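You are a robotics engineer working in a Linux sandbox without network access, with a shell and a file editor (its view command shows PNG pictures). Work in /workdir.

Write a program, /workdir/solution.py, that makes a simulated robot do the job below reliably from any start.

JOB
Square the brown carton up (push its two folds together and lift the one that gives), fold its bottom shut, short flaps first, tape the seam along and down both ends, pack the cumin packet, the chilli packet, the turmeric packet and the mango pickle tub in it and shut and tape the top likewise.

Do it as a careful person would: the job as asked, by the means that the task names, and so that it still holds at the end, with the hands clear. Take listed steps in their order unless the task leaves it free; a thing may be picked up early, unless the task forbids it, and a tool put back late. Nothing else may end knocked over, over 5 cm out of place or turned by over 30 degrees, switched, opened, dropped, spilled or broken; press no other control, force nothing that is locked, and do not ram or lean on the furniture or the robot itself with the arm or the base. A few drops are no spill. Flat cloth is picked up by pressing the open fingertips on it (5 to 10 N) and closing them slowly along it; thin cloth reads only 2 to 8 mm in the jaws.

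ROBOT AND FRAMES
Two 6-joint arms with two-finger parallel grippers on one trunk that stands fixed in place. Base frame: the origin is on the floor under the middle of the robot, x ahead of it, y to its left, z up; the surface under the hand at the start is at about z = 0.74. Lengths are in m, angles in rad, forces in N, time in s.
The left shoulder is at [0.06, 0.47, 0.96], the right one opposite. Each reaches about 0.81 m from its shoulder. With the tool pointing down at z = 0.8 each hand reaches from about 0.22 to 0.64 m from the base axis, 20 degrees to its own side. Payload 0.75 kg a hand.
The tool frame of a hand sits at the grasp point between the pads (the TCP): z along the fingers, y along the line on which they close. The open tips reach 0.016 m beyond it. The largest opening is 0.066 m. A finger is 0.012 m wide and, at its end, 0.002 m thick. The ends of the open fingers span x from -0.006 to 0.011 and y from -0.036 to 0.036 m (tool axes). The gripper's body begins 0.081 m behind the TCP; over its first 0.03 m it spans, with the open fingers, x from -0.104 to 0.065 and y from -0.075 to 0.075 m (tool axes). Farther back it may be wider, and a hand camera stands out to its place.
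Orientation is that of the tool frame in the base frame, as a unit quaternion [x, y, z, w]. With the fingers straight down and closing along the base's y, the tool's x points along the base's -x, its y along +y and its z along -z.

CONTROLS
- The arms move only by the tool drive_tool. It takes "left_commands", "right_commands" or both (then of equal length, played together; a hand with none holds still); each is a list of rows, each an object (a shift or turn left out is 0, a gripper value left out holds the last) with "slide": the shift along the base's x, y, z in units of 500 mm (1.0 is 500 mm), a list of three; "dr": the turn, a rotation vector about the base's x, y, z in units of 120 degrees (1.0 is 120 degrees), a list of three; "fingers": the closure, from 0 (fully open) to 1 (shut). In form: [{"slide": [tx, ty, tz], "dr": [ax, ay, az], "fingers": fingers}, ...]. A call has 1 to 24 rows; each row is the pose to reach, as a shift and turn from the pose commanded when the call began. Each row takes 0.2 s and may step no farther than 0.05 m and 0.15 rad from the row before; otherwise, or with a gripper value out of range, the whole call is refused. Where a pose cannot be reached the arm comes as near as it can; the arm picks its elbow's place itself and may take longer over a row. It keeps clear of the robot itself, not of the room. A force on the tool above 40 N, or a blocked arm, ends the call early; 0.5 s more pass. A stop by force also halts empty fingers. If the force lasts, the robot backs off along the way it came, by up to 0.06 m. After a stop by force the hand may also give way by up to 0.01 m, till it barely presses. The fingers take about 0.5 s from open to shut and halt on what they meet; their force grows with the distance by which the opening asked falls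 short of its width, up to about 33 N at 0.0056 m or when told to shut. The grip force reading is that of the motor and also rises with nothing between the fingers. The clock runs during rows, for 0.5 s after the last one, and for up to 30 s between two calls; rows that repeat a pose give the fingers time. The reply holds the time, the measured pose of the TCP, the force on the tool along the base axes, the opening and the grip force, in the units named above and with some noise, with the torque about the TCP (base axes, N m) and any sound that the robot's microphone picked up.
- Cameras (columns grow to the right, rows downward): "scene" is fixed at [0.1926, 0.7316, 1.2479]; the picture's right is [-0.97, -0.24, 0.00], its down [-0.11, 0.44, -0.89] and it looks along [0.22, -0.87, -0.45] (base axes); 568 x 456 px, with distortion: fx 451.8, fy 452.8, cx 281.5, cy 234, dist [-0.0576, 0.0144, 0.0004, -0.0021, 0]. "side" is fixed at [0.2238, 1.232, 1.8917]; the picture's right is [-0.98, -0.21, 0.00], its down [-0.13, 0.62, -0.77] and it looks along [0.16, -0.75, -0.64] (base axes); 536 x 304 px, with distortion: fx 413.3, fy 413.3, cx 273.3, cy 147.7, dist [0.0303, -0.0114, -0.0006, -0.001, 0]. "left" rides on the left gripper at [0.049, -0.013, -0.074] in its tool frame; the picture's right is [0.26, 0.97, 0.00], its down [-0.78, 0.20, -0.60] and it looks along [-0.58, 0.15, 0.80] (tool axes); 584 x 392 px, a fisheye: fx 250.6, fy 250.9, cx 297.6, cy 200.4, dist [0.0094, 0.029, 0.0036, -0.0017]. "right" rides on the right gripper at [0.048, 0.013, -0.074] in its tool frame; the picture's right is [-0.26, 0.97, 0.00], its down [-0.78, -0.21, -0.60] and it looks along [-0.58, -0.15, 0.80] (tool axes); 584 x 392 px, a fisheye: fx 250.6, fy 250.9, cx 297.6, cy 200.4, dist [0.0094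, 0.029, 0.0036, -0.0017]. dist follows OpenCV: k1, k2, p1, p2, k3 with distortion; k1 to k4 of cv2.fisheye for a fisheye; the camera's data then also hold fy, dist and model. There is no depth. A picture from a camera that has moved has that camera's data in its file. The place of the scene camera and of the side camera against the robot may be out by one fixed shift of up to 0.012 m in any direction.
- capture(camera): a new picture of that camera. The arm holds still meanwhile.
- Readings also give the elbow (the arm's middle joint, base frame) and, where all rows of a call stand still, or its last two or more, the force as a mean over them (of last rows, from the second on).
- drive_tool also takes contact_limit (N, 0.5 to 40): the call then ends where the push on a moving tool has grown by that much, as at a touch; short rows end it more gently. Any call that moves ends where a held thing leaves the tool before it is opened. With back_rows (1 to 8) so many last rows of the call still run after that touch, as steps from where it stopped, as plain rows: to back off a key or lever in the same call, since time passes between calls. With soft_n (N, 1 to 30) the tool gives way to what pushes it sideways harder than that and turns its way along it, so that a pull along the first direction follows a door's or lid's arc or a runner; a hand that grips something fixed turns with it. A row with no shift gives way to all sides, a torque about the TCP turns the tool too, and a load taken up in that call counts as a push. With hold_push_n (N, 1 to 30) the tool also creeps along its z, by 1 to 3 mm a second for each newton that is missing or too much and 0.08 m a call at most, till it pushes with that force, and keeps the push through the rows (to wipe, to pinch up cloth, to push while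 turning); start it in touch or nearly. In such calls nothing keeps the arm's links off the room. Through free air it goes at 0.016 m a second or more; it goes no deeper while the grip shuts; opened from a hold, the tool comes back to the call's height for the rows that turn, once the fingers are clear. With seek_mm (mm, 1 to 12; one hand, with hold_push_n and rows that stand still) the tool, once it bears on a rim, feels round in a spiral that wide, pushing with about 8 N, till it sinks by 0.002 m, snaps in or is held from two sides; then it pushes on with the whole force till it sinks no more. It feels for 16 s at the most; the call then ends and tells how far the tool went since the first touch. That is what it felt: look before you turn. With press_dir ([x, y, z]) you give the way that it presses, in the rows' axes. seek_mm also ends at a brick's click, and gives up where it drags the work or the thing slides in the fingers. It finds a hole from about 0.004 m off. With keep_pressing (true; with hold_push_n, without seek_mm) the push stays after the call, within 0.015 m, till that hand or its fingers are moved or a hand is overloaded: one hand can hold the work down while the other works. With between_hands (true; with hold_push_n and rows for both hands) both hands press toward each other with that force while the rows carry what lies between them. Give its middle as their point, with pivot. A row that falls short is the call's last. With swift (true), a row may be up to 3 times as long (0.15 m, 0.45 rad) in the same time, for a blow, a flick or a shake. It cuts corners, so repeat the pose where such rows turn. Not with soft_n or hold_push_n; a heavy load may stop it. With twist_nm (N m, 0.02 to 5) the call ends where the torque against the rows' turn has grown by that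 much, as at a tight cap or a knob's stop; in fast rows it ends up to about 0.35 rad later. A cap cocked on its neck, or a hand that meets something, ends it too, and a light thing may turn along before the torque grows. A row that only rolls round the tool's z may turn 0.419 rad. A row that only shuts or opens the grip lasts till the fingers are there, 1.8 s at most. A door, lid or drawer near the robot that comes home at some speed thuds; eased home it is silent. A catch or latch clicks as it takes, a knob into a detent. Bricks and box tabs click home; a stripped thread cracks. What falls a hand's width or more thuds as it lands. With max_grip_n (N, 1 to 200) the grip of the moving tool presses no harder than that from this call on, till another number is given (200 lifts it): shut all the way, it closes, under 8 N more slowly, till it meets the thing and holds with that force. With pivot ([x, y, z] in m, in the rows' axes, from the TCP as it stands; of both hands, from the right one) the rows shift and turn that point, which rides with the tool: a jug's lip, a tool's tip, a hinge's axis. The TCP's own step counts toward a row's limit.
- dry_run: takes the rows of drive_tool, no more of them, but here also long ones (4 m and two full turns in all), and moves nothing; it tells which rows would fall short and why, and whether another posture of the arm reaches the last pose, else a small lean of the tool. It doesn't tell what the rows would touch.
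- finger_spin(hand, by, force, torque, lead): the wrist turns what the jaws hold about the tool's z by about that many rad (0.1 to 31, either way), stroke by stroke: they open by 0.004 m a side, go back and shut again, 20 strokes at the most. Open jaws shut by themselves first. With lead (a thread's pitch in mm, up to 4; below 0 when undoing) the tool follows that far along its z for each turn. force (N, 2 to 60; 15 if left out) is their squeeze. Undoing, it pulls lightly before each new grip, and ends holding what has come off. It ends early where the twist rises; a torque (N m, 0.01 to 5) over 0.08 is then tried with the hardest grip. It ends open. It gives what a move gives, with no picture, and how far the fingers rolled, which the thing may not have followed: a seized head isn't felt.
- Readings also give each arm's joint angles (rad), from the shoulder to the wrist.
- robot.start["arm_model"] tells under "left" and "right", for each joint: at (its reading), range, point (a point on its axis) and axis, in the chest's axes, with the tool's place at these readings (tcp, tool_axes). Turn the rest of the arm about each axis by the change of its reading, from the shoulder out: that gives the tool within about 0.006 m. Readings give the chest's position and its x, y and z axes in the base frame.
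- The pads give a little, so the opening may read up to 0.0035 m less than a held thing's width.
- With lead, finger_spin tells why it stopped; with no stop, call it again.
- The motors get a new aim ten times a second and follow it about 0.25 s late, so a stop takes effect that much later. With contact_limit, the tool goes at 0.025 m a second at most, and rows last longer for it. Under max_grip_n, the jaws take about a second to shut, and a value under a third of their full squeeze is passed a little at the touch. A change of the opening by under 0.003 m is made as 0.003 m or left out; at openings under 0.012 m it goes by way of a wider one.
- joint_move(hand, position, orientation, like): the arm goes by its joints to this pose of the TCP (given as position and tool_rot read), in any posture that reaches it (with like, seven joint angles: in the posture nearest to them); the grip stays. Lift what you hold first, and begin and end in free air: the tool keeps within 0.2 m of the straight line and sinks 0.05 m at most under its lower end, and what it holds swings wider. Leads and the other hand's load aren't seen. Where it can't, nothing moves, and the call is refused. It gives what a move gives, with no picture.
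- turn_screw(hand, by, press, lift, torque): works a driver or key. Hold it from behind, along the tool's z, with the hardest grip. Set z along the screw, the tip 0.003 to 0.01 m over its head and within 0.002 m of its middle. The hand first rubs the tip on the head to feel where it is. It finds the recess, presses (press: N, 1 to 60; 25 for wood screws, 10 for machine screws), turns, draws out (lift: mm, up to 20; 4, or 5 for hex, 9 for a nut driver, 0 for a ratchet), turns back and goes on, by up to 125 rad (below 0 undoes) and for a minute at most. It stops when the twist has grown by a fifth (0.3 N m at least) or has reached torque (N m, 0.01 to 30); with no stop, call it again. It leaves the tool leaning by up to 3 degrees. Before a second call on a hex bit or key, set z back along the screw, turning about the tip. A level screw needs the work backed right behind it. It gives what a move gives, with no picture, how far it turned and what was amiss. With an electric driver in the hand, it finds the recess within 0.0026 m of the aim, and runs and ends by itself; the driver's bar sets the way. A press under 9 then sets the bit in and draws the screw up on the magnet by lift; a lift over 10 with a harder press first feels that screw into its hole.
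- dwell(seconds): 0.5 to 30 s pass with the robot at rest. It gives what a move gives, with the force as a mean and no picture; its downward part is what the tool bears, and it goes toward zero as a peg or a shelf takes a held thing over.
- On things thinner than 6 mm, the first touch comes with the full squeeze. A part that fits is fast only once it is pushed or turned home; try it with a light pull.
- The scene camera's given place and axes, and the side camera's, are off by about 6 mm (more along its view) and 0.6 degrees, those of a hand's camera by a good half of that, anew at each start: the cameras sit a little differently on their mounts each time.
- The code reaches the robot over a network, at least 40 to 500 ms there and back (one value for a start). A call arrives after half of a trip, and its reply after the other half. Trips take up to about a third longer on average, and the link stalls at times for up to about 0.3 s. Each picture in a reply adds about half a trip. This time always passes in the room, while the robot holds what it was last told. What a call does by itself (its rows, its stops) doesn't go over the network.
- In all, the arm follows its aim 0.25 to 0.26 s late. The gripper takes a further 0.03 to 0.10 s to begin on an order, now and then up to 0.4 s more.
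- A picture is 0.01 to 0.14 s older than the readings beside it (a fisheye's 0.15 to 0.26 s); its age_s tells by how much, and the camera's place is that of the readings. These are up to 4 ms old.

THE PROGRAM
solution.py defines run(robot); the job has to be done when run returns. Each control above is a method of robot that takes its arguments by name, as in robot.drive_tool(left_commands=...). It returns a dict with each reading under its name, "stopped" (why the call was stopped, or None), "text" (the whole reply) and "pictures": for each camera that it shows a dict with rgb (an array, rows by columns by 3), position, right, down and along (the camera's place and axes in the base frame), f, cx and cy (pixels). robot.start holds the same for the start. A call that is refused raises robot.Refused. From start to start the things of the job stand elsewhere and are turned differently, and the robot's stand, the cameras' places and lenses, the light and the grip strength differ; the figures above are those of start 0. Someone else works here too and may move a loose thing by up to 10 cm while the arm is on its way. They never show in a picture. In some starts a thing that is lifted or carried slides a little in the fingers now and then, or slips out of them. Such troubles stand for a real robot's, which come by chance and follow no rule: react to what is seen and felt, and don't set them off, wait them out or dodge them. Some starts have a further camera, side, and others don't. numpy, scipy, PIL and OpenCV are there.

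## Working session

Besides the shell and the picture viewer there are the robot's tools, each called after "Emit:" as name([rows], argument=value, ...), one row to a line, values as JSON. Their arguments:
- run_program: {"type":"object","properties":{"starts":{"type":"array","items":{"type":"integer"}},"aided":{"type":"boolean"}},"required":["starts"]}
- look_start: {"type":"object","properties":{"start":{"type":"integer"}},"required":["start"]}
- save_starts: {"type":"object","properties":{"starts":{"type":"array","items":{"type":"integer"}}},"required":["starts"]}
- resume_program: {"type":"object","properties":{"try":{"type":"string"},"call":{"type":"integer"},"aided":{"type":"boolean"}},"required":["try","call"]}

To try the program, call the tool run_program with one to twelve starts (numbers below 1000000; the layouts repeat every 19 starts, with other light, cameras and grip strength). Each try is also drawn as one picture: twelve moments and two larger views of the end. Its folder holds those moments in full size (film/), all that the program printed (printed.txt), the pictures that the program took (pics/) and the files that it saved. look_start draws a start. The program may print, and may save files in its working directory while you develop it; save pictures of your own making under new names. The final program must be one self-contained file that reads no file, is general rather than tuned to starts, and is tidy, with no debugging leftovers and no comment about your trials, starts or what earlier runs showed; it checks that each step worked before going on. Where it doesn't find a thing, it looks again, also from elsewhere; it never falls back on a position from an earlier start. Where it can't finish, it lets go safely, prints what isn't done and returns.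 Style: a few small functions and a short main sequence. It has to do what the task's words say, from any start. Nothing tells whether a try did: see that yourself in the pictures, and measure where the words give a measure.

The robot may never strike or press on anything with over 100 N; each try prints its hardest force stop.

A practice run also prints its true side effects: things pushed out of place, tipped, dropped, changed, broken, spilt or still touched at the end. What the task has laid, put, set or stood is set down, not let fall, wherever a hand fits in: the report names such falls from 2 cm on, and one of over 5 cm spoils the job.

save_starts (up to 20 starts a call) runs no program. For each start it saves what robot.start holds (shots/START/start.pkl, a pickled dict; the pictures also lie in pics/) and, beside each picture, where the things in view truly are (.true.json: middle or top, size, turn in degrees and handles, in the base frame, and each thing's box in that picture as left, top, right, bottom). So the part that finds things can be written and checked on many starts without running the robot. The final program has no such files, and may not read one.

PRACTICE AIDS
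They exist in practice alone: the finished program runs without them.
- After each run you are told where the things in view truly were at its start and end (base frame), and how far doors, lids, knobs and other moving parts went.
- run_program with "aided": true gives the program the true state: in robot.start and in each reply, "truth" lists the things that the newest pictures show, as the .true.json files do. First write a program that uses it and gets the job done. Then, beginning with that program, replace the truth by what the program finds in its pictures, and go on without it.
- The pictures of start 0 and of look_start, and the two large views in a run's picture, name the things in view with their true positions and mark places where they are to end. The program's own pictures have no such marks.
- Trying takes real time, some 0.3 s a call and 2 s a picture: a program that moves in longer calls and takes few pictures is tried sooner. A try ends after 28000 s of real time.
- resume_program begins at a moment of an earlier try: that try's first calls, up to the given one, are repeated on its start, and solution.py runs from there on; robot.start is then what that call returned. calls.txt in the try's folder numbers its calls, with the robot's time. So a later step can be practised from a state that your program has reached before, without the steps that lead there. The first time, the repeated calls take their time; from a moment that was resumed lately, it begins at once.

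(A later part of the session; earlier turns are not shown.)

View /workdir/tmp/a.png

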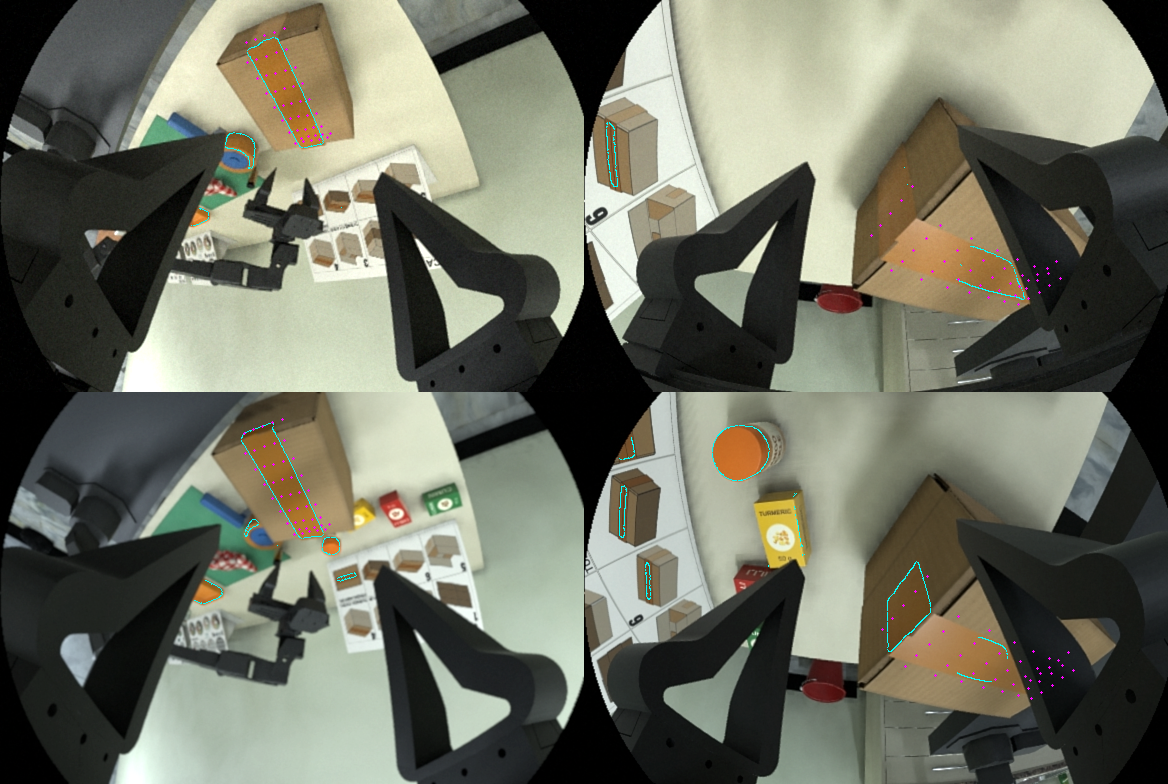

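```bash
cd /workdir; wc -l src/*.py; cat src/0*.py src/10_motion.py
```

```text
  373 src/10_motion.py
  165 src/20_camera.py
  273 src/30_things.py
  113 src/40_squaring.py
  105 src/50_closing.py
  151 src/60_taping.py
  160 src/70_packing.py
  119 src/80_job.py
 1459 total
from copy import copy
from functools import partial
from itertools import product

import cv2
import numpy as np
from scipy.linalg import block_diag
from scipy.spatial import cKDTree
from scipy.spatial.transform import Rotation

HANDS = ('left', 'right')
TABLE = 0.74
X, Y, Z = np.eye(3)


class Failed(Exception):
    """A step that could not be done."""


class Stopped(Failed):
    """A move that ended early: it was blocked, or the hand lost what it held."""


# ---------------------------------------------------------------- geometry

def unit(v):
    v = np.asarray(v, float)
    return v / np.linalg.norm(v, axis=-1, keepdims=True)


def turn(axis, degrees):
    return Rotation.from_rotvec(np.radians(degrees) * np.asarray(axis, float)).as_matrix()


def rotmat(v):
    return Rotation.from_rotvec(v).as_matrix()


def rotvec(R):
    return Rotation.from_matrix(R).as_rotvec()


def frame(z, y):
    """Tool axes with the fingers along z, closing along y."""
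    z = unit(z)
    y = unit(y - z * np.dot(y, z))
    return np.column_stack([np.cross(y, z), y, z])


def wrap(angle):
    return (angle + np.pi) % (2 * np.pi) - np.pi


# ---------------------------------------------------------------- arm model

SIDE = {'left': -1.0, 'right': 1.0}
UPPER, UPPER_BEND, FOREARM, HAND = 0.30585, 0.19595, 0.3, 0.1997
JOINT_LOW = np.array([-3.05, -1.81, 0.22, -3.05, -1.83, -3.05])
JOINT_HIGH = np.array([3.05, 1.22, 3.10, 3.05, 2.19, 3.05])
JOINT_STEP = np.array([0.08, 0.09, 0.1, 0.14, 0.13, 0.14])
JOINT_PLAY = np.array([0.0044, 0.012, 0.009, 0.003, 0.003, 0.005])
JOINT_SAG = np.array([0.0, 0.044, 0.023, 0.066, 0.054, 0.017])
JOINT_STIFFNESS = np.array([68.0, 220.0, 260.0, 120.0, 150.0, 40.0])

# The errors to be found for each hand: its camera's shift and turn on the mount, and the offsets of the joints.
BIAS = {'left': slice(0, 12), 'right': slice(12, 24)}
BIAS_SPREAD = np.repeat([0.003, 0.005, 0.02, 0.045] * 2, 3)


def shoulder(hand):
    return np.array([0.06, -0.47 * SIDE[hand], 0.96])


def about_z(a):
    c, s = np.cos(a), np.sin(a)
    return np.array([[c, -s, 0], [s, c, 0], [0, 0, 1.0]])


def about_y(a):
    c, s = np.cos(a), np.sin(a)
    return np.array([[c, 0, s], [0, 1.0, 0], [-s, 0, c]])


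def chain(hand, q):
    """Tool pose, and the axis and a point of each joint."""
    s, base = SIDE[hand], shoulder(hand)
    waist = about_z(s * q[0])
    elbow = base + UPPER * (waist @ about_y(q[1] + UPPER_BEND))[:, 2]
    forearm = waist @ about_y(q[1] + q[2])
    wrist = elbow + FOREARM * forearm[:, 2]
    rolled = forearm @ about_z(s * q[3])
    R = rolled @ about_y(q[4]) @ about_z(s * q[5])
    axes = np.array([s * Z, waist[:, 1], waist[:, 1], s * forearm[:, 2], rolled[:, 1], s * R[:, 2]])
    return wrist + HAND * R[:, 2], R, axes, np.array([base, base, elbow, wrist, wrist, wrist])


def joints_for(hand, p, R, like=None):
    """Joint angles for a tool pose (nearest to like), or None if it is too far."""
    s, w = SIDE[hand], p - HAND * R[:, 2] - shoulder(hand)
    heading, out = np.arctan2(w[1], w[0]), np.hypot(w[0], w[1])
    cosine = (w @ w - UPPER ** 2 - FOREARM ** 2) / (2 * UPPER * FOREARM)
    if abs(cosine) > 1:
        return None
    bend = np.arccos(cosine)
    lean = np.arctan2(out, w[2]) - np.arctan2(FOREARM * np.sin(bend), UPPER + FOREARM * cosine)
    M = (about_z(heading) @ about_y(lean + bend)).T @ R
    roll, spin = np.arctan2(M[1, 2], M[0, 2]), np.arctan2(M[2, 1], -M[2, 0])
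    pitch = np.arccos(np.clip(M[2, 2], -1, 1))
    arm = [s * heading, lean - UPPER_BEND, bend + UPPER_BEND]
    q = np.array(arm + [s * roll, pitch, s * spin])
    like = np.array(arm + [0, 0.3, 0]) if like is None else like
    return min((q, other_wrist(q)), key=lambda q: np.abs(q - like).sum())


def in_reach(hand, p, R):
    """The pose, drawn level toward the shoulder as far as the arm needs."""
    w = p - HAND * R[:, 2] - shoulder(hand)
    return p - unit(w * [1, 1, 0]) * max(0, np.hypot(*w[:2]) - np.sqrt(0.585 ** 2 - w[2] ** 2)), R


def other_wrist(q):
    return np.array([*q[:3], wrap(q[3] + np.pi), -q[4], wrap(q[5] + np.pi)])


def joint_margin(q):
    return -1.0 if q is None else np.minimum(q - JOINT_LOW, JOINT_HIGH - q).min()


def straightened(hand, a, b, count):
    """Postures from a to b in which the wrist's joints turn evenly and the tool keeps to a straight line."""
    path = np.linspace(a, b, count + 1)[1:]
    for q, wanted in zip(path, np.linspace(chain(hand, a)[0], chain(hand, b)[0], count + 1)[1:]):
        for _ in range(6):
            p, _, axes, points = chain(hand, q)
            J = np.cross(axes[:3], p - points[:3])
            q[:3] += np.linalg.solve(J @ J.T + 0.002 * np.eye(3), J @ (wanted - p))
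            q[:] = np.clip(q, JOINT_LOW + [0, 0, 0.2, 0, 0, 0], JOINT_HIGH)
    return path


def sag(hand, q):
    """How far the joints give under the hand's weight."""
    _, R, axes, points = chain(hand, q)
    weight_at = points[3] + 0.1 * R[:, 2] - 0.012 * R[:, 0]
    return JOINT_SAG * np.einsum('ij,ij->i', np.cross(weight_at - points, -Z), axes)


def give(hand, q, push, at):
    """How far the joints give when a point of the tool pushes with this force."""
    p, R, axes, points = chain(hand, q)
    return np.einsum('ij,ij->i', np.cross(p + R @ at - points, push), axes) / JOINT_STIFFNESS


class Arm:
    """Turns wanted tool poses into commands that allow for the joints' play and sag."""

    def __init__(self, hand, reply):
        self.hand, self.offset = hand, np.zeros(6)
        self.read(reply)
        self.play = np.zeros(6)
        self.carry()
        self.rest()

    def carry(self, weight=0.0, centre=0 * Z, tip=0 * Z):
        """Notes the weight in the hand, where it acts and with which point it pushes (tool axes)."""
        self.weight, self.centre, self.tip = weight, centre, tip

    def droop(self, q):
        return sag(self.hand, q) - give(self.hand, q, self.weight * Z, self.centre)

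    def read(self, reply):
        get = lambda key: np.array(reply[f'{self.hand}_{key}'], float)
        self.joints = np.delete(get('joint angles'), 2)
        self.p, self.R = chain(self.hand, self.joints + self.offset)[:2]
        self.force, self.opening = get('force'), float(get('opening'))

    def correct(self, offset):
        """Takes new errors of the joints' readings; the arm stays where it is."""
        self.q, self.offset = self.q + offset - self.offset, offset
        self.p, self.R = chain(self.hand, self.joints + offset)[:2]
        self.aim = (*self.pose_at(self.q)[:2], self.aim[2])

    def rest(self):
        """Takes the pose that is read as the wanted one."""
        self.shift, self.twist = np.zeros(3), np.eye(3)
        self.aim, self.q = (self.p, self.R, np.zeros(3)), self.joints + self.offset
        self.sent = chain(self.hand, self.joints - self.droop(self.q))[:2]

    def solve(self, p, R, like):
        q = joints_for(self.hand, p + self.shift, self.twist @ R, like)
        if q is None:
            raise Failed(f'the {self.hand} hand cannot reach {np.round(p, 3)}')
        return q

    def rows_to(self, p, R):
        """How many rows the joints need for a short step."""
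        return int(np.clip(np.ceil((np.abs(self.solve(p, R, self.q) - self.q) / JOINT_STEP).max() / 1.5), 1, 8))

    def command(self, p, R, push):
        self.aim, q = (p, R, push), self.solve(p, R, self.q)
        self.play = np.clip(self.play + 5 * (q - self.q), -JOINT_PLAY, JOINT_PLAY)
        self.q = q
        return chain(self.hand, q - self.offset + self.play - self.droop(q) + give(self.hand, q, push, self.tip))[:2]

    def posture(self, p, R, bend):
        """Joint angles for a pose, the wrist bent to the side that bend's sign gives."""
        q = self.solve(p, R, self.q)
        return other_wrist(q) if q[4] * bend < 0 else q

    def pose_at(self, q):
        p, R = chain(self.hand, q)[:2]
        return p - self.shift, self.twist.T @ R, np.zeros(3)

    def learn(self):
        """Takes what a move through free air fell short into the next commands."""
        if np.linalg.norm(self.aim[0] - self.p) > 0.022:
            raise Stopped(f'something was in the way of the {self.hand} hand')
        self.shift = np.clip(self.shift + self.aim[0] - self.p, -0.03, 0.03)
        self.twist = rotmat(np.clip(rotvec(self.aim[1] @ self.R.T @ self.twist), -0.12, 0.12))
        q = joints_for(self.hand, self.aim[0] + self.shift, self.twist @ self.aim[1], self.q)
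        self.q = self.q if q is None else q


class Rig:
    """Both arms and the cameras."""

    def __init__(self, robot):
        self.robot, self.reply, self.heard = robot, robot.start, ''
        self.arm = {hand: Arm(hand, robot.start) for hand in HANDS}
        self.whites = {hand: [] for hand in HANDS}
        self.bias, self.certainty = np.zeros(len(BIAS_SPREAD)), np.diag(BIAS_SPREAD ** -2.0)

    def calibrate(self, bias, certainty):
        self.bias, self.certainty = bias, certainty
        for hand, arm in self.arm.items():
            arm.correct(bias[BIAS[hand]][6:])

    def take(self, reply):
        self.reply = reply
        for arm in self.arm.values():
            arm.read(reply)

    def send(self, poses, fingers, options):
        rows = {}
        for hand, path in poses.items():
            p0, R0 = self.arm[hand].sent
            rows[f'{hand}_commands'] = [dict(slide=((p - p0) / 0.5).tolist(), dr=(rotvec(R @ R0.T) / np.radians(120)).tolist())
                                        for p, R in path]
            if hand in fingers:
                closures = np.atleast_1d(fingers[hand])
                for row, closure in zip(rows[f'{hand}_commands'], np.linspace(closures[0], closures[-1], len(path))):
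                    row['fingers'] = float(closure)
        self.take(self.robot.drive_tool(**rows, **options))
        self.heard += self.reply['text'].partition('heard:')[2].split('\n')[0]
        for hand, path in poses.items():
            self.arm[hand].sent = path[-1]

    def follow(self, paths, fingers={}, free=True, **options):
        """Plays equally long lists of close poses; free tells that they end in free air."""
        poses = {hand: [] for hand in paths}
        for k in range(len(next(iter(paths.values())))):
            count = max(self.arm[hand].rows_to(*path[k][:2]) for hand, path in paths.items())
            for hand, path in paths.items():
                poses[hand] += [self.arm[hand].command(*pose) for pose in between(self.arm[hand].aim, path[k], count)]
        poses = subdivide(poses, {hand: self.arm[hand].sent for hand in poses})
        for k in range(0, len(next(iter(poses.values()))), 24):
            self.send({hand: path[k:k + 24] for hand, path in poses.items()}, fingers, options)
            if self.reply['stopped']:
                for hand in poses:
                    self.arm[hand].rest()
                raise Stopped(self.reply['stopped'])
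        for hand in paths if free else ():
            self.arm[hand].learn()

    def move(self, left=None, right=None, fingers={}, step=0.035, spin=0.11, **options):
        """Straight moves through poses (position, axes[, push]); None keeps the last; two hands go in step."""
        ways = {hand: way for hand, way in zip(HANDS, (left, right)) if way}
        last = {hand: self.arm[hand].aim for hand in ways}
        paths = {hand: [] for hand in ways}
        for k in range(max(map(len, ways.values()))):
            goal = {hand: [old if new is None else np.asarray(new, float)
                           for old, new in zip(last[hand], (*way[min(k, len(way) - 1)], np.zeros(3)))]
                    for hand, way in ways.items()}
            count = max(steps_between(last[hand], goal[hand], step, spin) for hand in ways)
            for hand in ways:
                paths[hand] += between(last[hand], goal[hand], count)
            last = goal
        self.follow(paths, fingers, **options)

    def travel(self, left=None, right=None, fingers={}, **options):
        """Like move, but the wrist's joints turn evenly: for changes of posture in free air."""
        ways = {hand: way for hand, way in zip(HANDS, (left, right)) if way}
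        last = {hand: self.arm[hand].q for hand in ways}
        paths = {hand: [] for hand in ways}
        for k in range(max(map(len, ways.values()))):
            goal = {hand: self.arm[hand].posture(*way[min(k, len(way) - 1)][:2], last[hand][4]) for hand, way in ways.items()}
            count = max(1, *(int(np.ceil((np.abs(goal[hand] - last[hand]) / JOINT_STEP).max())) for hand in ways))
            for hand in ways:
                paths[hand] += [self.arm[hand].pose_at(q) for q in straightened(hand, last[hand], goal[hand], count)]
            last = goal
        self.follow(paths, fingers, **options)

    def go(self, hand, *way, fingers=None, **options):
        self.move(**{hand: way or [(None, None)]}, fingers={} if fingers is None else {hand: fingers}, **options)

    def look(self, hand):
        return Camera(self.robot.capture(camera=hand)['pictures'][hand], hand, self.arm[hand].joints, self.bias, self.whites[hand])


def steps_between(a, b, step, spin):
    far = max(np.linalg.norm(b[0] - a[0]) / step, np.linalg.norm(rotvec(b[1] @ a[1].T)) / spin,
              *(np.linalg.norm(new - old) / 5 for old, new in zip(a[2:], b[2:])))
    return max(1, int(np.ceil(far - 1e-6)))


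def between(a, b, count):
    v = rotvec(b[1] @ a[1].T)
    return [(a[0] + (b[0] - a[0]) * t, rotmat(v * t) @ a[1], *(old + (new - old) * t for old, new in zip(a[2:], b[2:])))
            for t in np.arange(1, count + 1) / count]


def subdivide(paths, last):
    """Splits the rows that are longer than the controller takes."""
    out = {hand: [] for hand in paths}
    for k in range(len(next(iter(paths.values())))):
        count = max(steps_between(last[hand], path[k], 0.049, 0.147) for hand, path in paths.items())
        for hand, path in paths.items():
            out[hand] += between(last[hand], path[k], count)
        last = {hand: path[k] for hand, path in paths.items()}
    return out


def leaning(toward, degrees):
    """Tool axes with the fingers pointing down and so many degrees toward a level direction, the hand camera behind."""
    side = np.cross(Z, toward)
    return turn(side, -degrees) @ frame(-Z, side)


def tip_at(point, R):
    """The pose with the middle of the fingertips at a point."""
    return np.asarray(point) - R @ [0.0025, 0, 0.016], R


def touching(point, R, normal, opening=0.0):
    """The pose in which the fingertips just touch a plane at a point."""
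    return tip_at(point + normal * (np.abs(normal @ R[:, :2]) @ [0.0075, opening / 2 + 0.003]), R)


def both(pose, *steps):
    """The ways of the two hands through pose(hand, *step)."""
    return [[pose(hand, *step) for step in steps] for hand in HANDS]


def park(rig, *hands):
    rig.travel(**{hand: [([0.30, -SIDE[hand] * 0.30, 1.04], leaning(X, 0))] for hand in hands}, fingers={hand: 0 for hand in hands})


def draw_back(rig, hand, height):
    """Draws a hand back along its fingers and lifts it to a height at least."""
    arm = rig.arm[hand]
    back = arm.p - arm.R[:, 2] * 0.04
    rig.go(hand, (back, arm.R), in_reach(hand, np.maximum(back, [-1, -1, height]), arm.R), free=False, step=0.02)


def withdraw(rig):
    """Opens both hands where they are and takes them clear."""
    rig.move([(rig.arm['left'].p, None)], [(rig.arm['right'].p, None)], dict(left=0, right=0), free=False, max_grip_n=200)
    for hand in HANDS:
        rig.arm[hand].carry()
        draw_back(rig, hand, 1.02)
        rig.arm[hand].rest()

cat: 'src/0*.py': No such file or directory
```

```bash
cd /workdir; cat src/20_camera.py
```

```text
# ---------------------------------------------------------------- pictures

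class Camera:
    """A picture of a hand's fisheye camera; tint holds how much warmer and greener than the table each pixel is.

    whites collects the table's colour in all pictures of this camera."""

    def __init__(self, picture, hand, joints, bias, whites):
        self.hand, self.joints = hand, joints
        axes = Rotation.from_matrix(np.column_stack([picture[k] for k in ('right', 'down', 'along')])).as_matrix()
        p, R = chain(hand, joints)[:2]
        self.mount = R.T @ (picture['position'] - p), R.T @ axes
        self.p, self.R = self.pose(bias)
        self.f, self.centre = np.array([picture['f'], picture['fy']]), np.array([picture['cx'], picture['cy']])
        self.lens = [*picture['dist'][::-1], 1]
        smooth = cv2.GaussianBlur(picture['rgb'].astype(np.float32), (0, 0), 0.7)
        self.light, tint = smooth.max(2), np.log(smooth + 4) @ [[1, -1], [0, 2], [-1, -1]] - 0.14
        table = self.sample(np.dstack([tint, self.light]), grid((0.23, 0.68), (-0.2, 0.35), TABLE, 0.01)).reshape(-1, 3)
        bare = table[(table[:, 2] > 50) & (np.abs(table[:, :2]) < [0.25, 0.15]).all(1), :2]
        if len(bare) > 100:
            whites.append(np.median(bare[bare[:, 0] < np.percentile(bare[:, 0], 20) + 0.08], 0))
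        self.tint = tint - np.median(whites or [0], 0)

    def pose(self, bias):
        own = bias[BIAS[self.hand]]
        p, R = chain(self.hand, self.joints + own[6:])[:2]
        return p + R @ (self.mount[0] + own[:3]), R @ rotmat(own[3:6]) @ self.mount[1]

    def slack(self, bias):
        """How the camera shifts and turns with each of the errors."""
        p, R = self.pose(bias)
        poses = [self.pose(bias + step) for step in 1e-5 * np.eye(len(bias))]
        return np.array([[*(q - p), *rotvec(Q @ R.T)] for q, Q in poses]).T / 1e-5

    def project(self, points):
        local = (np.asarray(points, float) - self.p) @ self.R
        r = np.hypot(local[..., 0], local[..., 1]) + 1e-12
        angle = np.arctan2(r, local[..., 2])
        return local[..., :2] * (angle * np.polyval(self.lens, np.minimum(angle ** 2, 3)) / r)[..., None] * self.f + self.centre

    def sample(self, image, points):
        """What an image holds where a list or grid of points shows; zero beyond its border."""
        pixels = self.project(points).astype(np.float32)
        values = cv2.remap(np.float32(image), pixels.reshape(-1, pixels.shape[-2], 2), None, cv2.INTER_LINEAR)
        return values.reshape(pixels.shape[:-1] + image.shape[2:])


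def grid(x, y, z, step):
    return np.stack(np.broadcast_arrays(np.arange(*x, step), np.arange(*y, step)[:, None], z), -1)


class Outline:
    """The patches of one tint in a picture and their border; dark pixels, such as the fingers, tell nothing."""

    def __init__(self, camera, tint, convex=False):
        low, high = np.transpose(tint)
        likeness = np.minimum(np.minimum(camera.tint - low, high - camera.tint).min(2) / 0.15, (camera.light - 14) / 8)
        inside = cv2.medianBlur(np.uint8(likeness > 0), 3)
        for border in cv2.findContours(inside, cv2.RETR_EXTERNAL, cv2.CHAIN_APPROX_SIMPLE)[0]:
            cv2.fillPoly(inside, [cv2.convexHull(border) if convex else border], 1)
        self.camera, self.vote = camera, np.where(inside, 1, np.where(camera.light > 48, -1, 0))
        self.clear = cv2.erode(np.uint8(self.vote != 0), np.ones((7, 7), np.uint8), borderValue=0)
        rows, columns = np.nonzero(inside & self.clear > cv2.erode(inside, np.ones((3, 3), np.uint8)))
        soft = cv2.GaussianBlur(np.clip(likeness, -1, 1), (0, 0), 1.2)
        slope = np.column_stack([cv2.Sobel(soft, cv2.CV_64F, *d)[rows, columns] / 8 for d in ((1, 0), (0, 1))])
        steep = np.linalg.norm(slope, axis=1)
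        keep = steep > 0.1
        self.normals = -slope[keep] / steep[keep, None]
        beyond = np.clip(soft[rows, columns][keep] / steep[keep], -1.5, 1.5)
        self.points = np.column_stack([columns, rows])[keep] + self.normals * beyond[:, None]

    def match(self, pixels, normals, gate):
        """For each pixel the nearest border point that faces the same way, and whether it lies within the gate."""
        if not len(self.points):
            return pixels, np.zeros(len(pixels), bool)
        far, index = cKDTree(np.hstack([self.points, self.normals * gate * 2])).query(np.hstack([pixels, normals * gate * 2]))
        return self.points[index], far < gate


# ---------------------------------------------------------------- fitting shapes made of blocks

# How far a camera may be from its reckoned pose: in a view from afar, and where a thing is to be found against the hand itself.
WOBBLE = np.repeat([0.0012, 0.004], 3)
CLOSE = np.array([1e-5, 1e-5, 0.005, 4e-5, 4e-5, 4e-5])


def block(centre, axes, size):
    """A block as a 3 x 4 array: its half edges and its centre."""
    return np.column_stack([np.asarray(axes) * np.asarray(size) / 2, centre])


def placed(blocks, p, R):
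    return R @ blocks + np.outer(p, [0, 0, 0, 1])


def struck(blocks, origin, points):
    """Whether the rays from origin through the points meet a block."""
    inverse = np.linalg.inv(blocks[:, :, :3])
    start = np.einsum('bij,bj->bi', inverse, origin - blocks[:, :, 3])[:, None]
    way = (points - origin) @ inverse.transpose(0, 2, 1) + 1e-12
    near, far = (-np.sign(way) - start) / way, (np.sign(way) - start) / way
    return (np.maximum(near.max(2), 0) < far.min(2)).any(0)


def silhouette(blocks, origin):
    """Points of the blocks' outline as seen from origin: block, place on it, and outward direction."""
    index, spots, along = [], [], []
    for b, axis, one, other in product(range(len(blocks)), range(3), (-1, 1), (-1, 1)):
        count = int(np.linalg.norm(blocks[b, :, axis]) / 0.003)
        spots += [[*np.roll([t, one, other], axis), 1] for t in (np.arange(count) * 2 + 1) / max(count, 1) - 1]
        index, along = index + [b] * count, along + [blocks[b, :, axis]] * count
    index, spots = np.array(index), np.array(spots)
    points = np.einsum('nij,nj->ni', blocks[index], spots)
    side = unit(np.cross(points - origin, along))
    free = [sum(struck(blocks, origin, points + side * s * d) for d in (0.0004, 0.004)) == 0 for s in (1, -1)]
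    keep = free[0] != free[1]
    return index[keep], spots[keep], (side * np.where(free[0], 1, -1)[:, None])[keep]


def misfit(outline, blocks, changes, gate):
    """How far the blocks' outline lies from the picture's, and how that changes with the shape and the camera."""
    camera = outline.camera
    index, spots, side = silhouette(blocks, camera.p)
    points = np.einsum('nij,nj->ni', blocks[index], spots)
    pixels = camera.project(points)
    slope = (camera.project(points[:, None] + 1e-4 * np.eye(3)) - pixels[:, None]) / 1e-4
    along = np.einsum('ni,nij->nj', np.cross(side, points - camera.p), slope)
    normals = unit(along[:, ::-1] * [1, -1])
    normals *= np.sign(np.einsum('ni,nij,nj->n', side, slope, normals))[:, None]
    found, near = outline.match(pixels, normals, gate)
    pull = np.einsum('nij,nj->ni', slope, normals)
    by_shape = np.einsum('ni,knij,nj->nk', pull, changes[:, index], spots)
    by_camera = -np.hstack([pull, np.cross(points - camera.p, pull)])
    in_view = near | (camera.sample(outline.clear, points) > 0.5)
    return ((found - pixels) * normals).sum(1)[near], by_shape[near], by_camera[near], in_view.sum()


def fit(rig, shape, guess, spread, outlines, wobble=WOBBLE, learn=False):
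    """Fits shape(values) to outlines; gives the values and the share of the shape's outline that was found."""
    guess, spread = np.asarray(guess, float), np.asarray(spread, float)
    n, m = len(guess), len(guess) + len(rig.bias)
    start = np.concatenate([guess, rig.bias, np.zeros(6 * len(outlines))])
    prior = block_diag(np.diag(spread ** -2), rig.certainty, *[np.diag(wobble ** -2)] * len(outlines))
    x, slacks = start.copy(), [outline.camera.slack(rig.bias) * learn for outline in outlines]
    for gate in (24, 16, 11, 8, 6, 4, 3, 3):
        blocks = shape(x[:n])
        changes = np.array([(shape(x[:n] + step) - blocks) / step.sum() for step in np.diag(spread / 100)])
        rows, gaps, in_view = [], [], 0
        for k, outline in enumerate(outlines):
            (p, R), own = outline.camera.pose(x[n:m]), x[m:].reshape(-1, 6)[k]
            outline.camera.p, outline.camera.R = p + own[:3], rotmat(own[3:]) @ R
            gap, by_shape, by_camera, count = misfit(outline, blocks, changes, gate)
            rows.append(np.hstack([by_shape, by_camera @ slacks[k], np.kron(np.eye(len(outlines))[k], by_camera)]))
            gaps, in_view = gaps + [gap], in_view + count
        J, gap, step = np.vstack(rows), np.concatenate(gaps), x * 0
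        for _ in range(4):
            weighted = J.T / (max(gate / 2, 2) ** 2 + 9 * (gap - J @ step) ** 2)
            certainty = weighted @ J + prior
            step = np.linalg.solve(certainty, weighted @ gap + prior @ (start - x))
        x += step
    if learn:
        rig.calibrate(x[n:m], np.linalg.inv(np.linalg.inv(certainty)[n:m, n:m]))
    return x[:n], len(gap) / max(in_view, 20)
```

```bash
cd /workdir; cat src/30_things.py
```

```text
# ---------------------------------------------------------------- the things

LENGTH, WIDTH, HEIGHT, FLAP, CARD = 0.21, 0.15, 0.101, 0.076, 0.0035
PACKET = np.array([0.085, 0.048, 0.036])
TUB_RADIUS, TUB_HEIGHT = 0.026, 0.068

# Ranges of warmth and of greenness.
TINTS = {'carton': ((0.2, 1.5), (-0.2, 0.3)), 'tape gun': ((-2.0, -0.35), (-0.5, 0.25)), 'tape': ((0.75, 2.0), (-0.3, 0.5)),
         'cumin packet': ((-0.7, 0.3), (0.24, 2.0)), 'chilli packet': ((0.2, 2.5), (-2.5, -0.28)),
         'turmeric packet': ((0.4, 3.0), (0.42, 2.0)), 'mango pickle tub': ((1.1, 3.0), (-0.4, 0.35))}


def slab(x, y, z):
    """An upright block between pairs of coordinates."""
    return block(np.mean([x, y, z], 1), np.eye(3), np.ptp([x, y, z], axis=1))


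def disc(x, y, radius, z):
    size = 2 * radius * np.cos(np.pi / 12), 2 * radius * np.sin(np.pi / 12), np.ptp(z)
    return [block([x, y, np.mean(z)], turn(Z, angle), size) for angle in range(0, 180, 30)]


class Thing:
    """Something on the table: its tinted blocks, the heights at which they show its plan, and where it was last seen."""

    def __init__(self, name, parts, levels, turns=range(0, 180, 6)):
        self.name, self.parts, self.levels, self.turns = name, np.array(parts), levels, turns
        self.middle, self.yaw = np.array([0.45, 0.0, TABLE]), 0.0

    @property
    def axes(self):
        return turn(Z, self.yaw)

    def at(self, x=0.0, y=0.0, z=0.0):
        return self.middle + self.axes @ [x, y, z]

    def moved(self, middle, yaw):
        self.middle, self.yaw = np.append(middle[:2], TABLE), yaw

    def found(self, pose, outlines):
        self.moved(pose[:2], pose[2])

    def outline(self, camera):
        return Outline(camera, TINTS[self.name], isinstance(self, (Packet, Tub)))

    def bulk(self):
        return block(self.middle + Z * self.size[2] / 2, self.axes, self.size)

    def plan(self):
        return self.parts

    def forms(self):
        """Takes on each form that the thing may have, the expected one first and last."""
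        yield

    def fit(self, rig, outlines, pose, **options):
        """Refines a pose (x, y, yaw); gives it with the share of the outline that was found."""
        return fit(rig, lambda v: placed(self.parts, [*v[:2], TABLE], turn(Z, v[2])), pose, [0.02, 0.02, 8], outlines, **options)


class Packet(Thing):
    """A packet lying along x; grip is how far ahead of its middle and how high the fingertips hold it."""
    size, width, grip = PACKET, PACKET[1], (0.016, 0.022)

    def __init__(self, name):
        super().__init__(name, [block(Z * PACKET[2] / 2, np.eye(3), PACKET)], (0.004, 0.032))


class Tub(Thing):
    """The tub, known by its lid."""
    size, width, grip = (0.047, 0.047, TUB_HEIGHT), 2 * TUB_RADIUS, (0.008, 0.046)

    def __init__(self, name):
        super().__init__(name, disc(0, 0, TUB_RADIUS, (TUB_HEIGHT - 0.016, TUB_HEIGHT)), (0.06,), [0])


class Gun(Thing):
    """The tape gun lying on its side with its nose along x, known by its handle and the hub of its roll."""
    size = (0.307, 0.125, 0.058)

    def __init__(self):
        parts = [slab((-0.153, -0.022), (-0.028, -0.006), (0.012, 0.046)), *disc(0.036, 0.008, 0.037, (0.054, 0.056))]
        super().__init__('tape gun', parts, (0.045,), range(-180, 180, 6))


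def carton_blocks(corner=90.0, upper=(0, 0, 0, 0), lower=(0, 0, 0, 0)):
    """Each wall with its two flaps, about the carton's middle, the seam along x; in the order -y, +x, +y, -x."""
    long, short = X * LENGTH, turn(Z, corner) @ X * WIDTH
    blocks = []
    for k, (edge, middle) in enumerate(((long, -short / 2), (short, long / 2), (-long, short / 2), (-short, -long / 2))):
        along, size = unit(edge), np.linalg.norm(edge)
        out = np.cross(along, Z)
        middle = middle + out * CARD / 2
        blocks.append(block(middle, np.column_stack([along, out, Z]), (size + CARD, CARD, HEIGHT)))
        for end, angle in ((Z, np.radians(upper[k])), (-Z, np.radians(lower[k]))):
            way = end * np.cos(angle) - out * np.sin(angle)
            hinge = middle + end * (HEIGHT / 2 - 0.004 * (k % 2))
            blocks.append(block(hinge + way * FLAP / 2, np.column_stack([along, np.cross(along, way), way]), (size - 0.005, CARD, FLAP)))
    return np.array(blocks)


class LyingCarton(Thing):
    """The carton on a long wall, whose middle is its origin; the folds run along x and the corner opens from -y."""

    def __init__(self):
        super().__init__('carton', [], (), range(-60, 61, 4))
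        self.moved([0.35, 0.1], 0)
        self.opened(2.0)

    def shape(self, corner):
        R = np.column_stack([-Y, Z, -X])
        return placed(carton_blocks(corner), Z * CARD + R @ turn(Z, corner) @ X * WIDTH / 2, R)

    def opened(self, corner):
        self.corner, self.parts, self.levels = corner, self.shape(corner), (0.005, WIDTH * np.sin(np.radians(corner)))

    def forms(self):
        for corner in (self.corner, 2, 88, 45, self.corner):
            self.opened(corner)
            yield

    def fit(self, rig, outlines, pose, **options):
        values, share = fit(rig, lambda v: placed(self.shape(v[3]), [*v[:2], TABLE], turn(Z, v[2])), [*pose, self.corner],
                            [0.02, 0.02, 8, 1 + self.corner / 10], outlines, **options)
        self.opened(values[3])
        return values[:3], share


class Carton(Thing):
    """The standing carton with its seam along x; flaps holds how far the upper ones are bent."""

    def __init__(self, middle, yaw, upright):
        self.name, self.turns, self.upright, self.flaps, self.taped = 'carton', range(-45, 135, 4), upright, np.zeros(4), False
        self.rim = HEIGHT + (0.002 if upright else FLAP - 0.001)
        self.levels, self.size = (0.005, self.rim), (LENGTH + 2 * CARD, WIDTH + 2 * CARD, self.rim + FLAP)
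        self.moved(middle, yaw)

    def moved(self, middle, yaw):
        """The seam's heading is kept between -45 and 135 degrees."""
        halves = int((yaw + 45) // 180)
        super().moved(middle, yaw - 180 * halves)
        self.flaps = np.roll(self.flaps, 2 * halves)

    def at(self, x=0.0, y=0.0, z=0.0):
        """A point, from the middle of the rim."""
        return super().at(x, y, z + self.rim)

    def flap(self, index, angle, radius, sideways=0.0):
        """A point on the outer face of an upper flap, and that face's normal."""
        out = turn(Z, self.yaw + 90 * (index - 1)) @ X
        side = np.cross(Z, out)
        bend = turn(side, -angle)
        hinge = self.at(z=-0.004 * (index % 2)) + out * ((LENGTH if index % 2 else WIDTH) + CARD) / 2
        return hinge + bend @ (Z * radius + out * CARD / 2) + side * sideways, bend @ out

    def shape(self, values):
        x, y, yaw, corner, *flaps = values
        core = block(0 * Z, np.column_stack([X, turn(Z, corner) @ X, Z]), (LENGTH, WIDTH, HEIGHT - 0.01))
        blocks = np.array([core, *carton_blocks(corner, flaps, [90 * self.upright] * 4)])
        return placed(blocks, [x, y, TABLE + self.rim - HEIGHT / 2], turn(Z, yaw + 45 - corner / 2))

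    def blocks(self):
        return self.shape([*self.middle[:2], self.yaw, 90, *self.flaps])

    def plan(self):
        return block(0 * Z, np.eye(3), self.size)[None]

    def forms(self):
        expected = self.flaps
        for folded in ((1, 1, 1, 1), (0, 1, 0, 1), (0, 0, 0, 0), (1, 1, 1, 1)):
            self.flaps = expected * folded
            yield

    def fit(self, rig, outlines, pose, **options):
        yaw = self.yaw + (pose[2] - self.yaw + 90) % 180 - 90
        return fit(rig, self.shape, [*pose[:2], yaw, 90, *self.flaps], [0.02, 0.02, 8, 4, 8, 8, 8, 8], outlines, **options)

    def found(self, pose, outlines):
        """Also notes flaps that stand higher than they should."""
        super().found(pose, outlines)
        for k, expected in enumerate(self.flaps):
            self.flaps[k] = next((angle for angle in range(0, int(expected) - 20, 10) if self.stands_out(k, angle, outlines)), expected)

    def stands_out(self, index, angle, outlines):
        """Whether card is seen wherever a flap at this angle would stand out from the carton as it is expected."""
        spots = product((0.04, 0.05, 0.06, 0.068), np.linspace(-0.06, 0.06, 7))
        probes, normal = np.array([self.flap(index, angle, *spot)[0] for spot in spots]), self.flap(index, angle, 0)[1]
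        blocks, votes = self.blocks(), []
        blocks[:, :, :3] *= 1 + 0.004 / np.linalg.norm(blocks[:, :, :3], axis=1, keepdims=True)
        for outline in outlines:
            origin = outline.camera.p
            free = ~struck(blocks, origin, probes) & (np.abs(unit(probes - origin) @ normal) > 0.2)
            votes += [vote for vote in outline.camera.sample(outline.vote, probes)[free] if vote]
        return len(votes) > 4 and np.mean(votes) > 0.8


# ---------------------------------------------------------------- finding things

CELL = 0.004
VIEWS = (55, 55), (85, 62), (35, 50)
CALIBRATION_VIEWS = ((55, 55), (40, 50, 0.3, 35), (60, 50, 0.3, 100), (120, 50, 0.3, 100), (120, 40, 0.37, 35),
                     (120, 40, 0.37, -100), (60, 60, 0.37, -100), (60, 60, 0.37, -35))


def rough_pose(thing, outlines):
    """How well and where the thing's plan best matches a top view made of the pictures."""
    table = grid((0.14, 0.76), (-0.48, 0.48), TABLE, CELL)
    votes = np.array([o.camera.sample(o.vote, table + Z * z) for o in outlines for z in thing.levels])
    view = np.where(votes.min(0) < -0.5, -1, votes.max(0))
    span = int(np.abs(thing.plan()[:, :2]).sum(2).max() * 1.5 / CELL) + 6
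    cells = grid(*[(-span * CELL, (span + 0.5) * CELL)] * 2, 0, CELL)
    plan = np.float32(struck(thing.plan(), Z * 100, cells.reshape(-1, 3))).reshape(cells.shape[:2])
    border = cv2.dilate(plan, np.ones((9, 9))) - cv2.dilate(plan, np.ones((3, 3)))
    pattern, best = plan / plan.sum() - border / border.sum(), (-np.inf,)
    for yaw in thing.turns:
        turned = cv2.warpAffine(pattern, cv2.getRotationMatrix2D((span, span), -yaw, 1), plan.shape)
        score = cv2.filter2D(view, -1, turned, borderType=cv2.BORDER_REPLICATE) / 2
        best = max(best, (score.max(), *table.reshape(-1, 3)[score.argmax(), :2], yaw))
    return best[0], best[1:]


def recognise(rig, thing, cameras, **options):
    """Takes the thing's pose from the pictures; tells whether it was found in them."""
    outlines = [thing.outline(camera) for camera in cameras]
    for _ in thing.forms():
        score, pose = rough_pose(thing, outlines)
        pose, share = thing.fit(rig, outlines, pose, **options)
        if min(score, share) > 0.45 and score + share > 1.35:
            thing.found(pose, outlines)
            return True
    return False


def viewpoint(hand, target, heading, elevation, distance=0.4, spin=0, aside=14):
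    """A pose from which the hand's camera sees the target, so many degrees aside from the fingers' way."""
    R = leaning(turn(Z, SIDE[hand] * heading) @ X, 90 - aside - elevation)
    sight = R @ turn(Y, -aside) @ Z
    R = turn(sight, SIDE[hand] * spin) @ R
    return in_reach(hand, target - sight * distance - R @ [0.049, 0, -0.074], R)


def survey(rig, target, *view):
    rig.travel(*both(viewpoint, (target, *view)), fingers=dict(left=0, right=0))
    return [rig.look(hand) for hand in HANDS]


def search(rig, *things, **options):
    """Looks for things, from other places while one is missing; gives those that were not found."""
    for view in VIEWS:
        if things:
            cameras = survey(rig, np.mean([thing.middle + Z * max(thing.levels) * 0.7 for thing in things], 0), *view)
            things = [thing for thing in things if not recognise(rig, thing, cameras, **options)]
    return things


def locate(rig, *things, **options):
    for thing in search(rig, *things, **options):
        raise Failed(f'the {thing.name} was not found')


def calibrate(rig, flat):
    """Finds the errors of the joints' readings and of the cameras from many views of the flat carton."""
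    for _ in range(2):
        locate(rig, flat, wobble=WOBBLE * 8)
        target = flat.at(0, -WIDTH / 2)
        outlines = [flat.outline(camera) for view in CALIBRATION_VIEWS for camera in survey(rig, target, *view)]
        pose, share = flat.fit(rig, outlines, [*flat.middle[:2], flat.yaw], learn=True)
        if share > 0.7:
            return flat.moved(pose[:2], pose[2])
        rig.calibrate(BIAS_SPREAD * 0, np.diag(BIAS_SPREAD ** -2))
    raise Failed('the cameras could not be calibrated')
```

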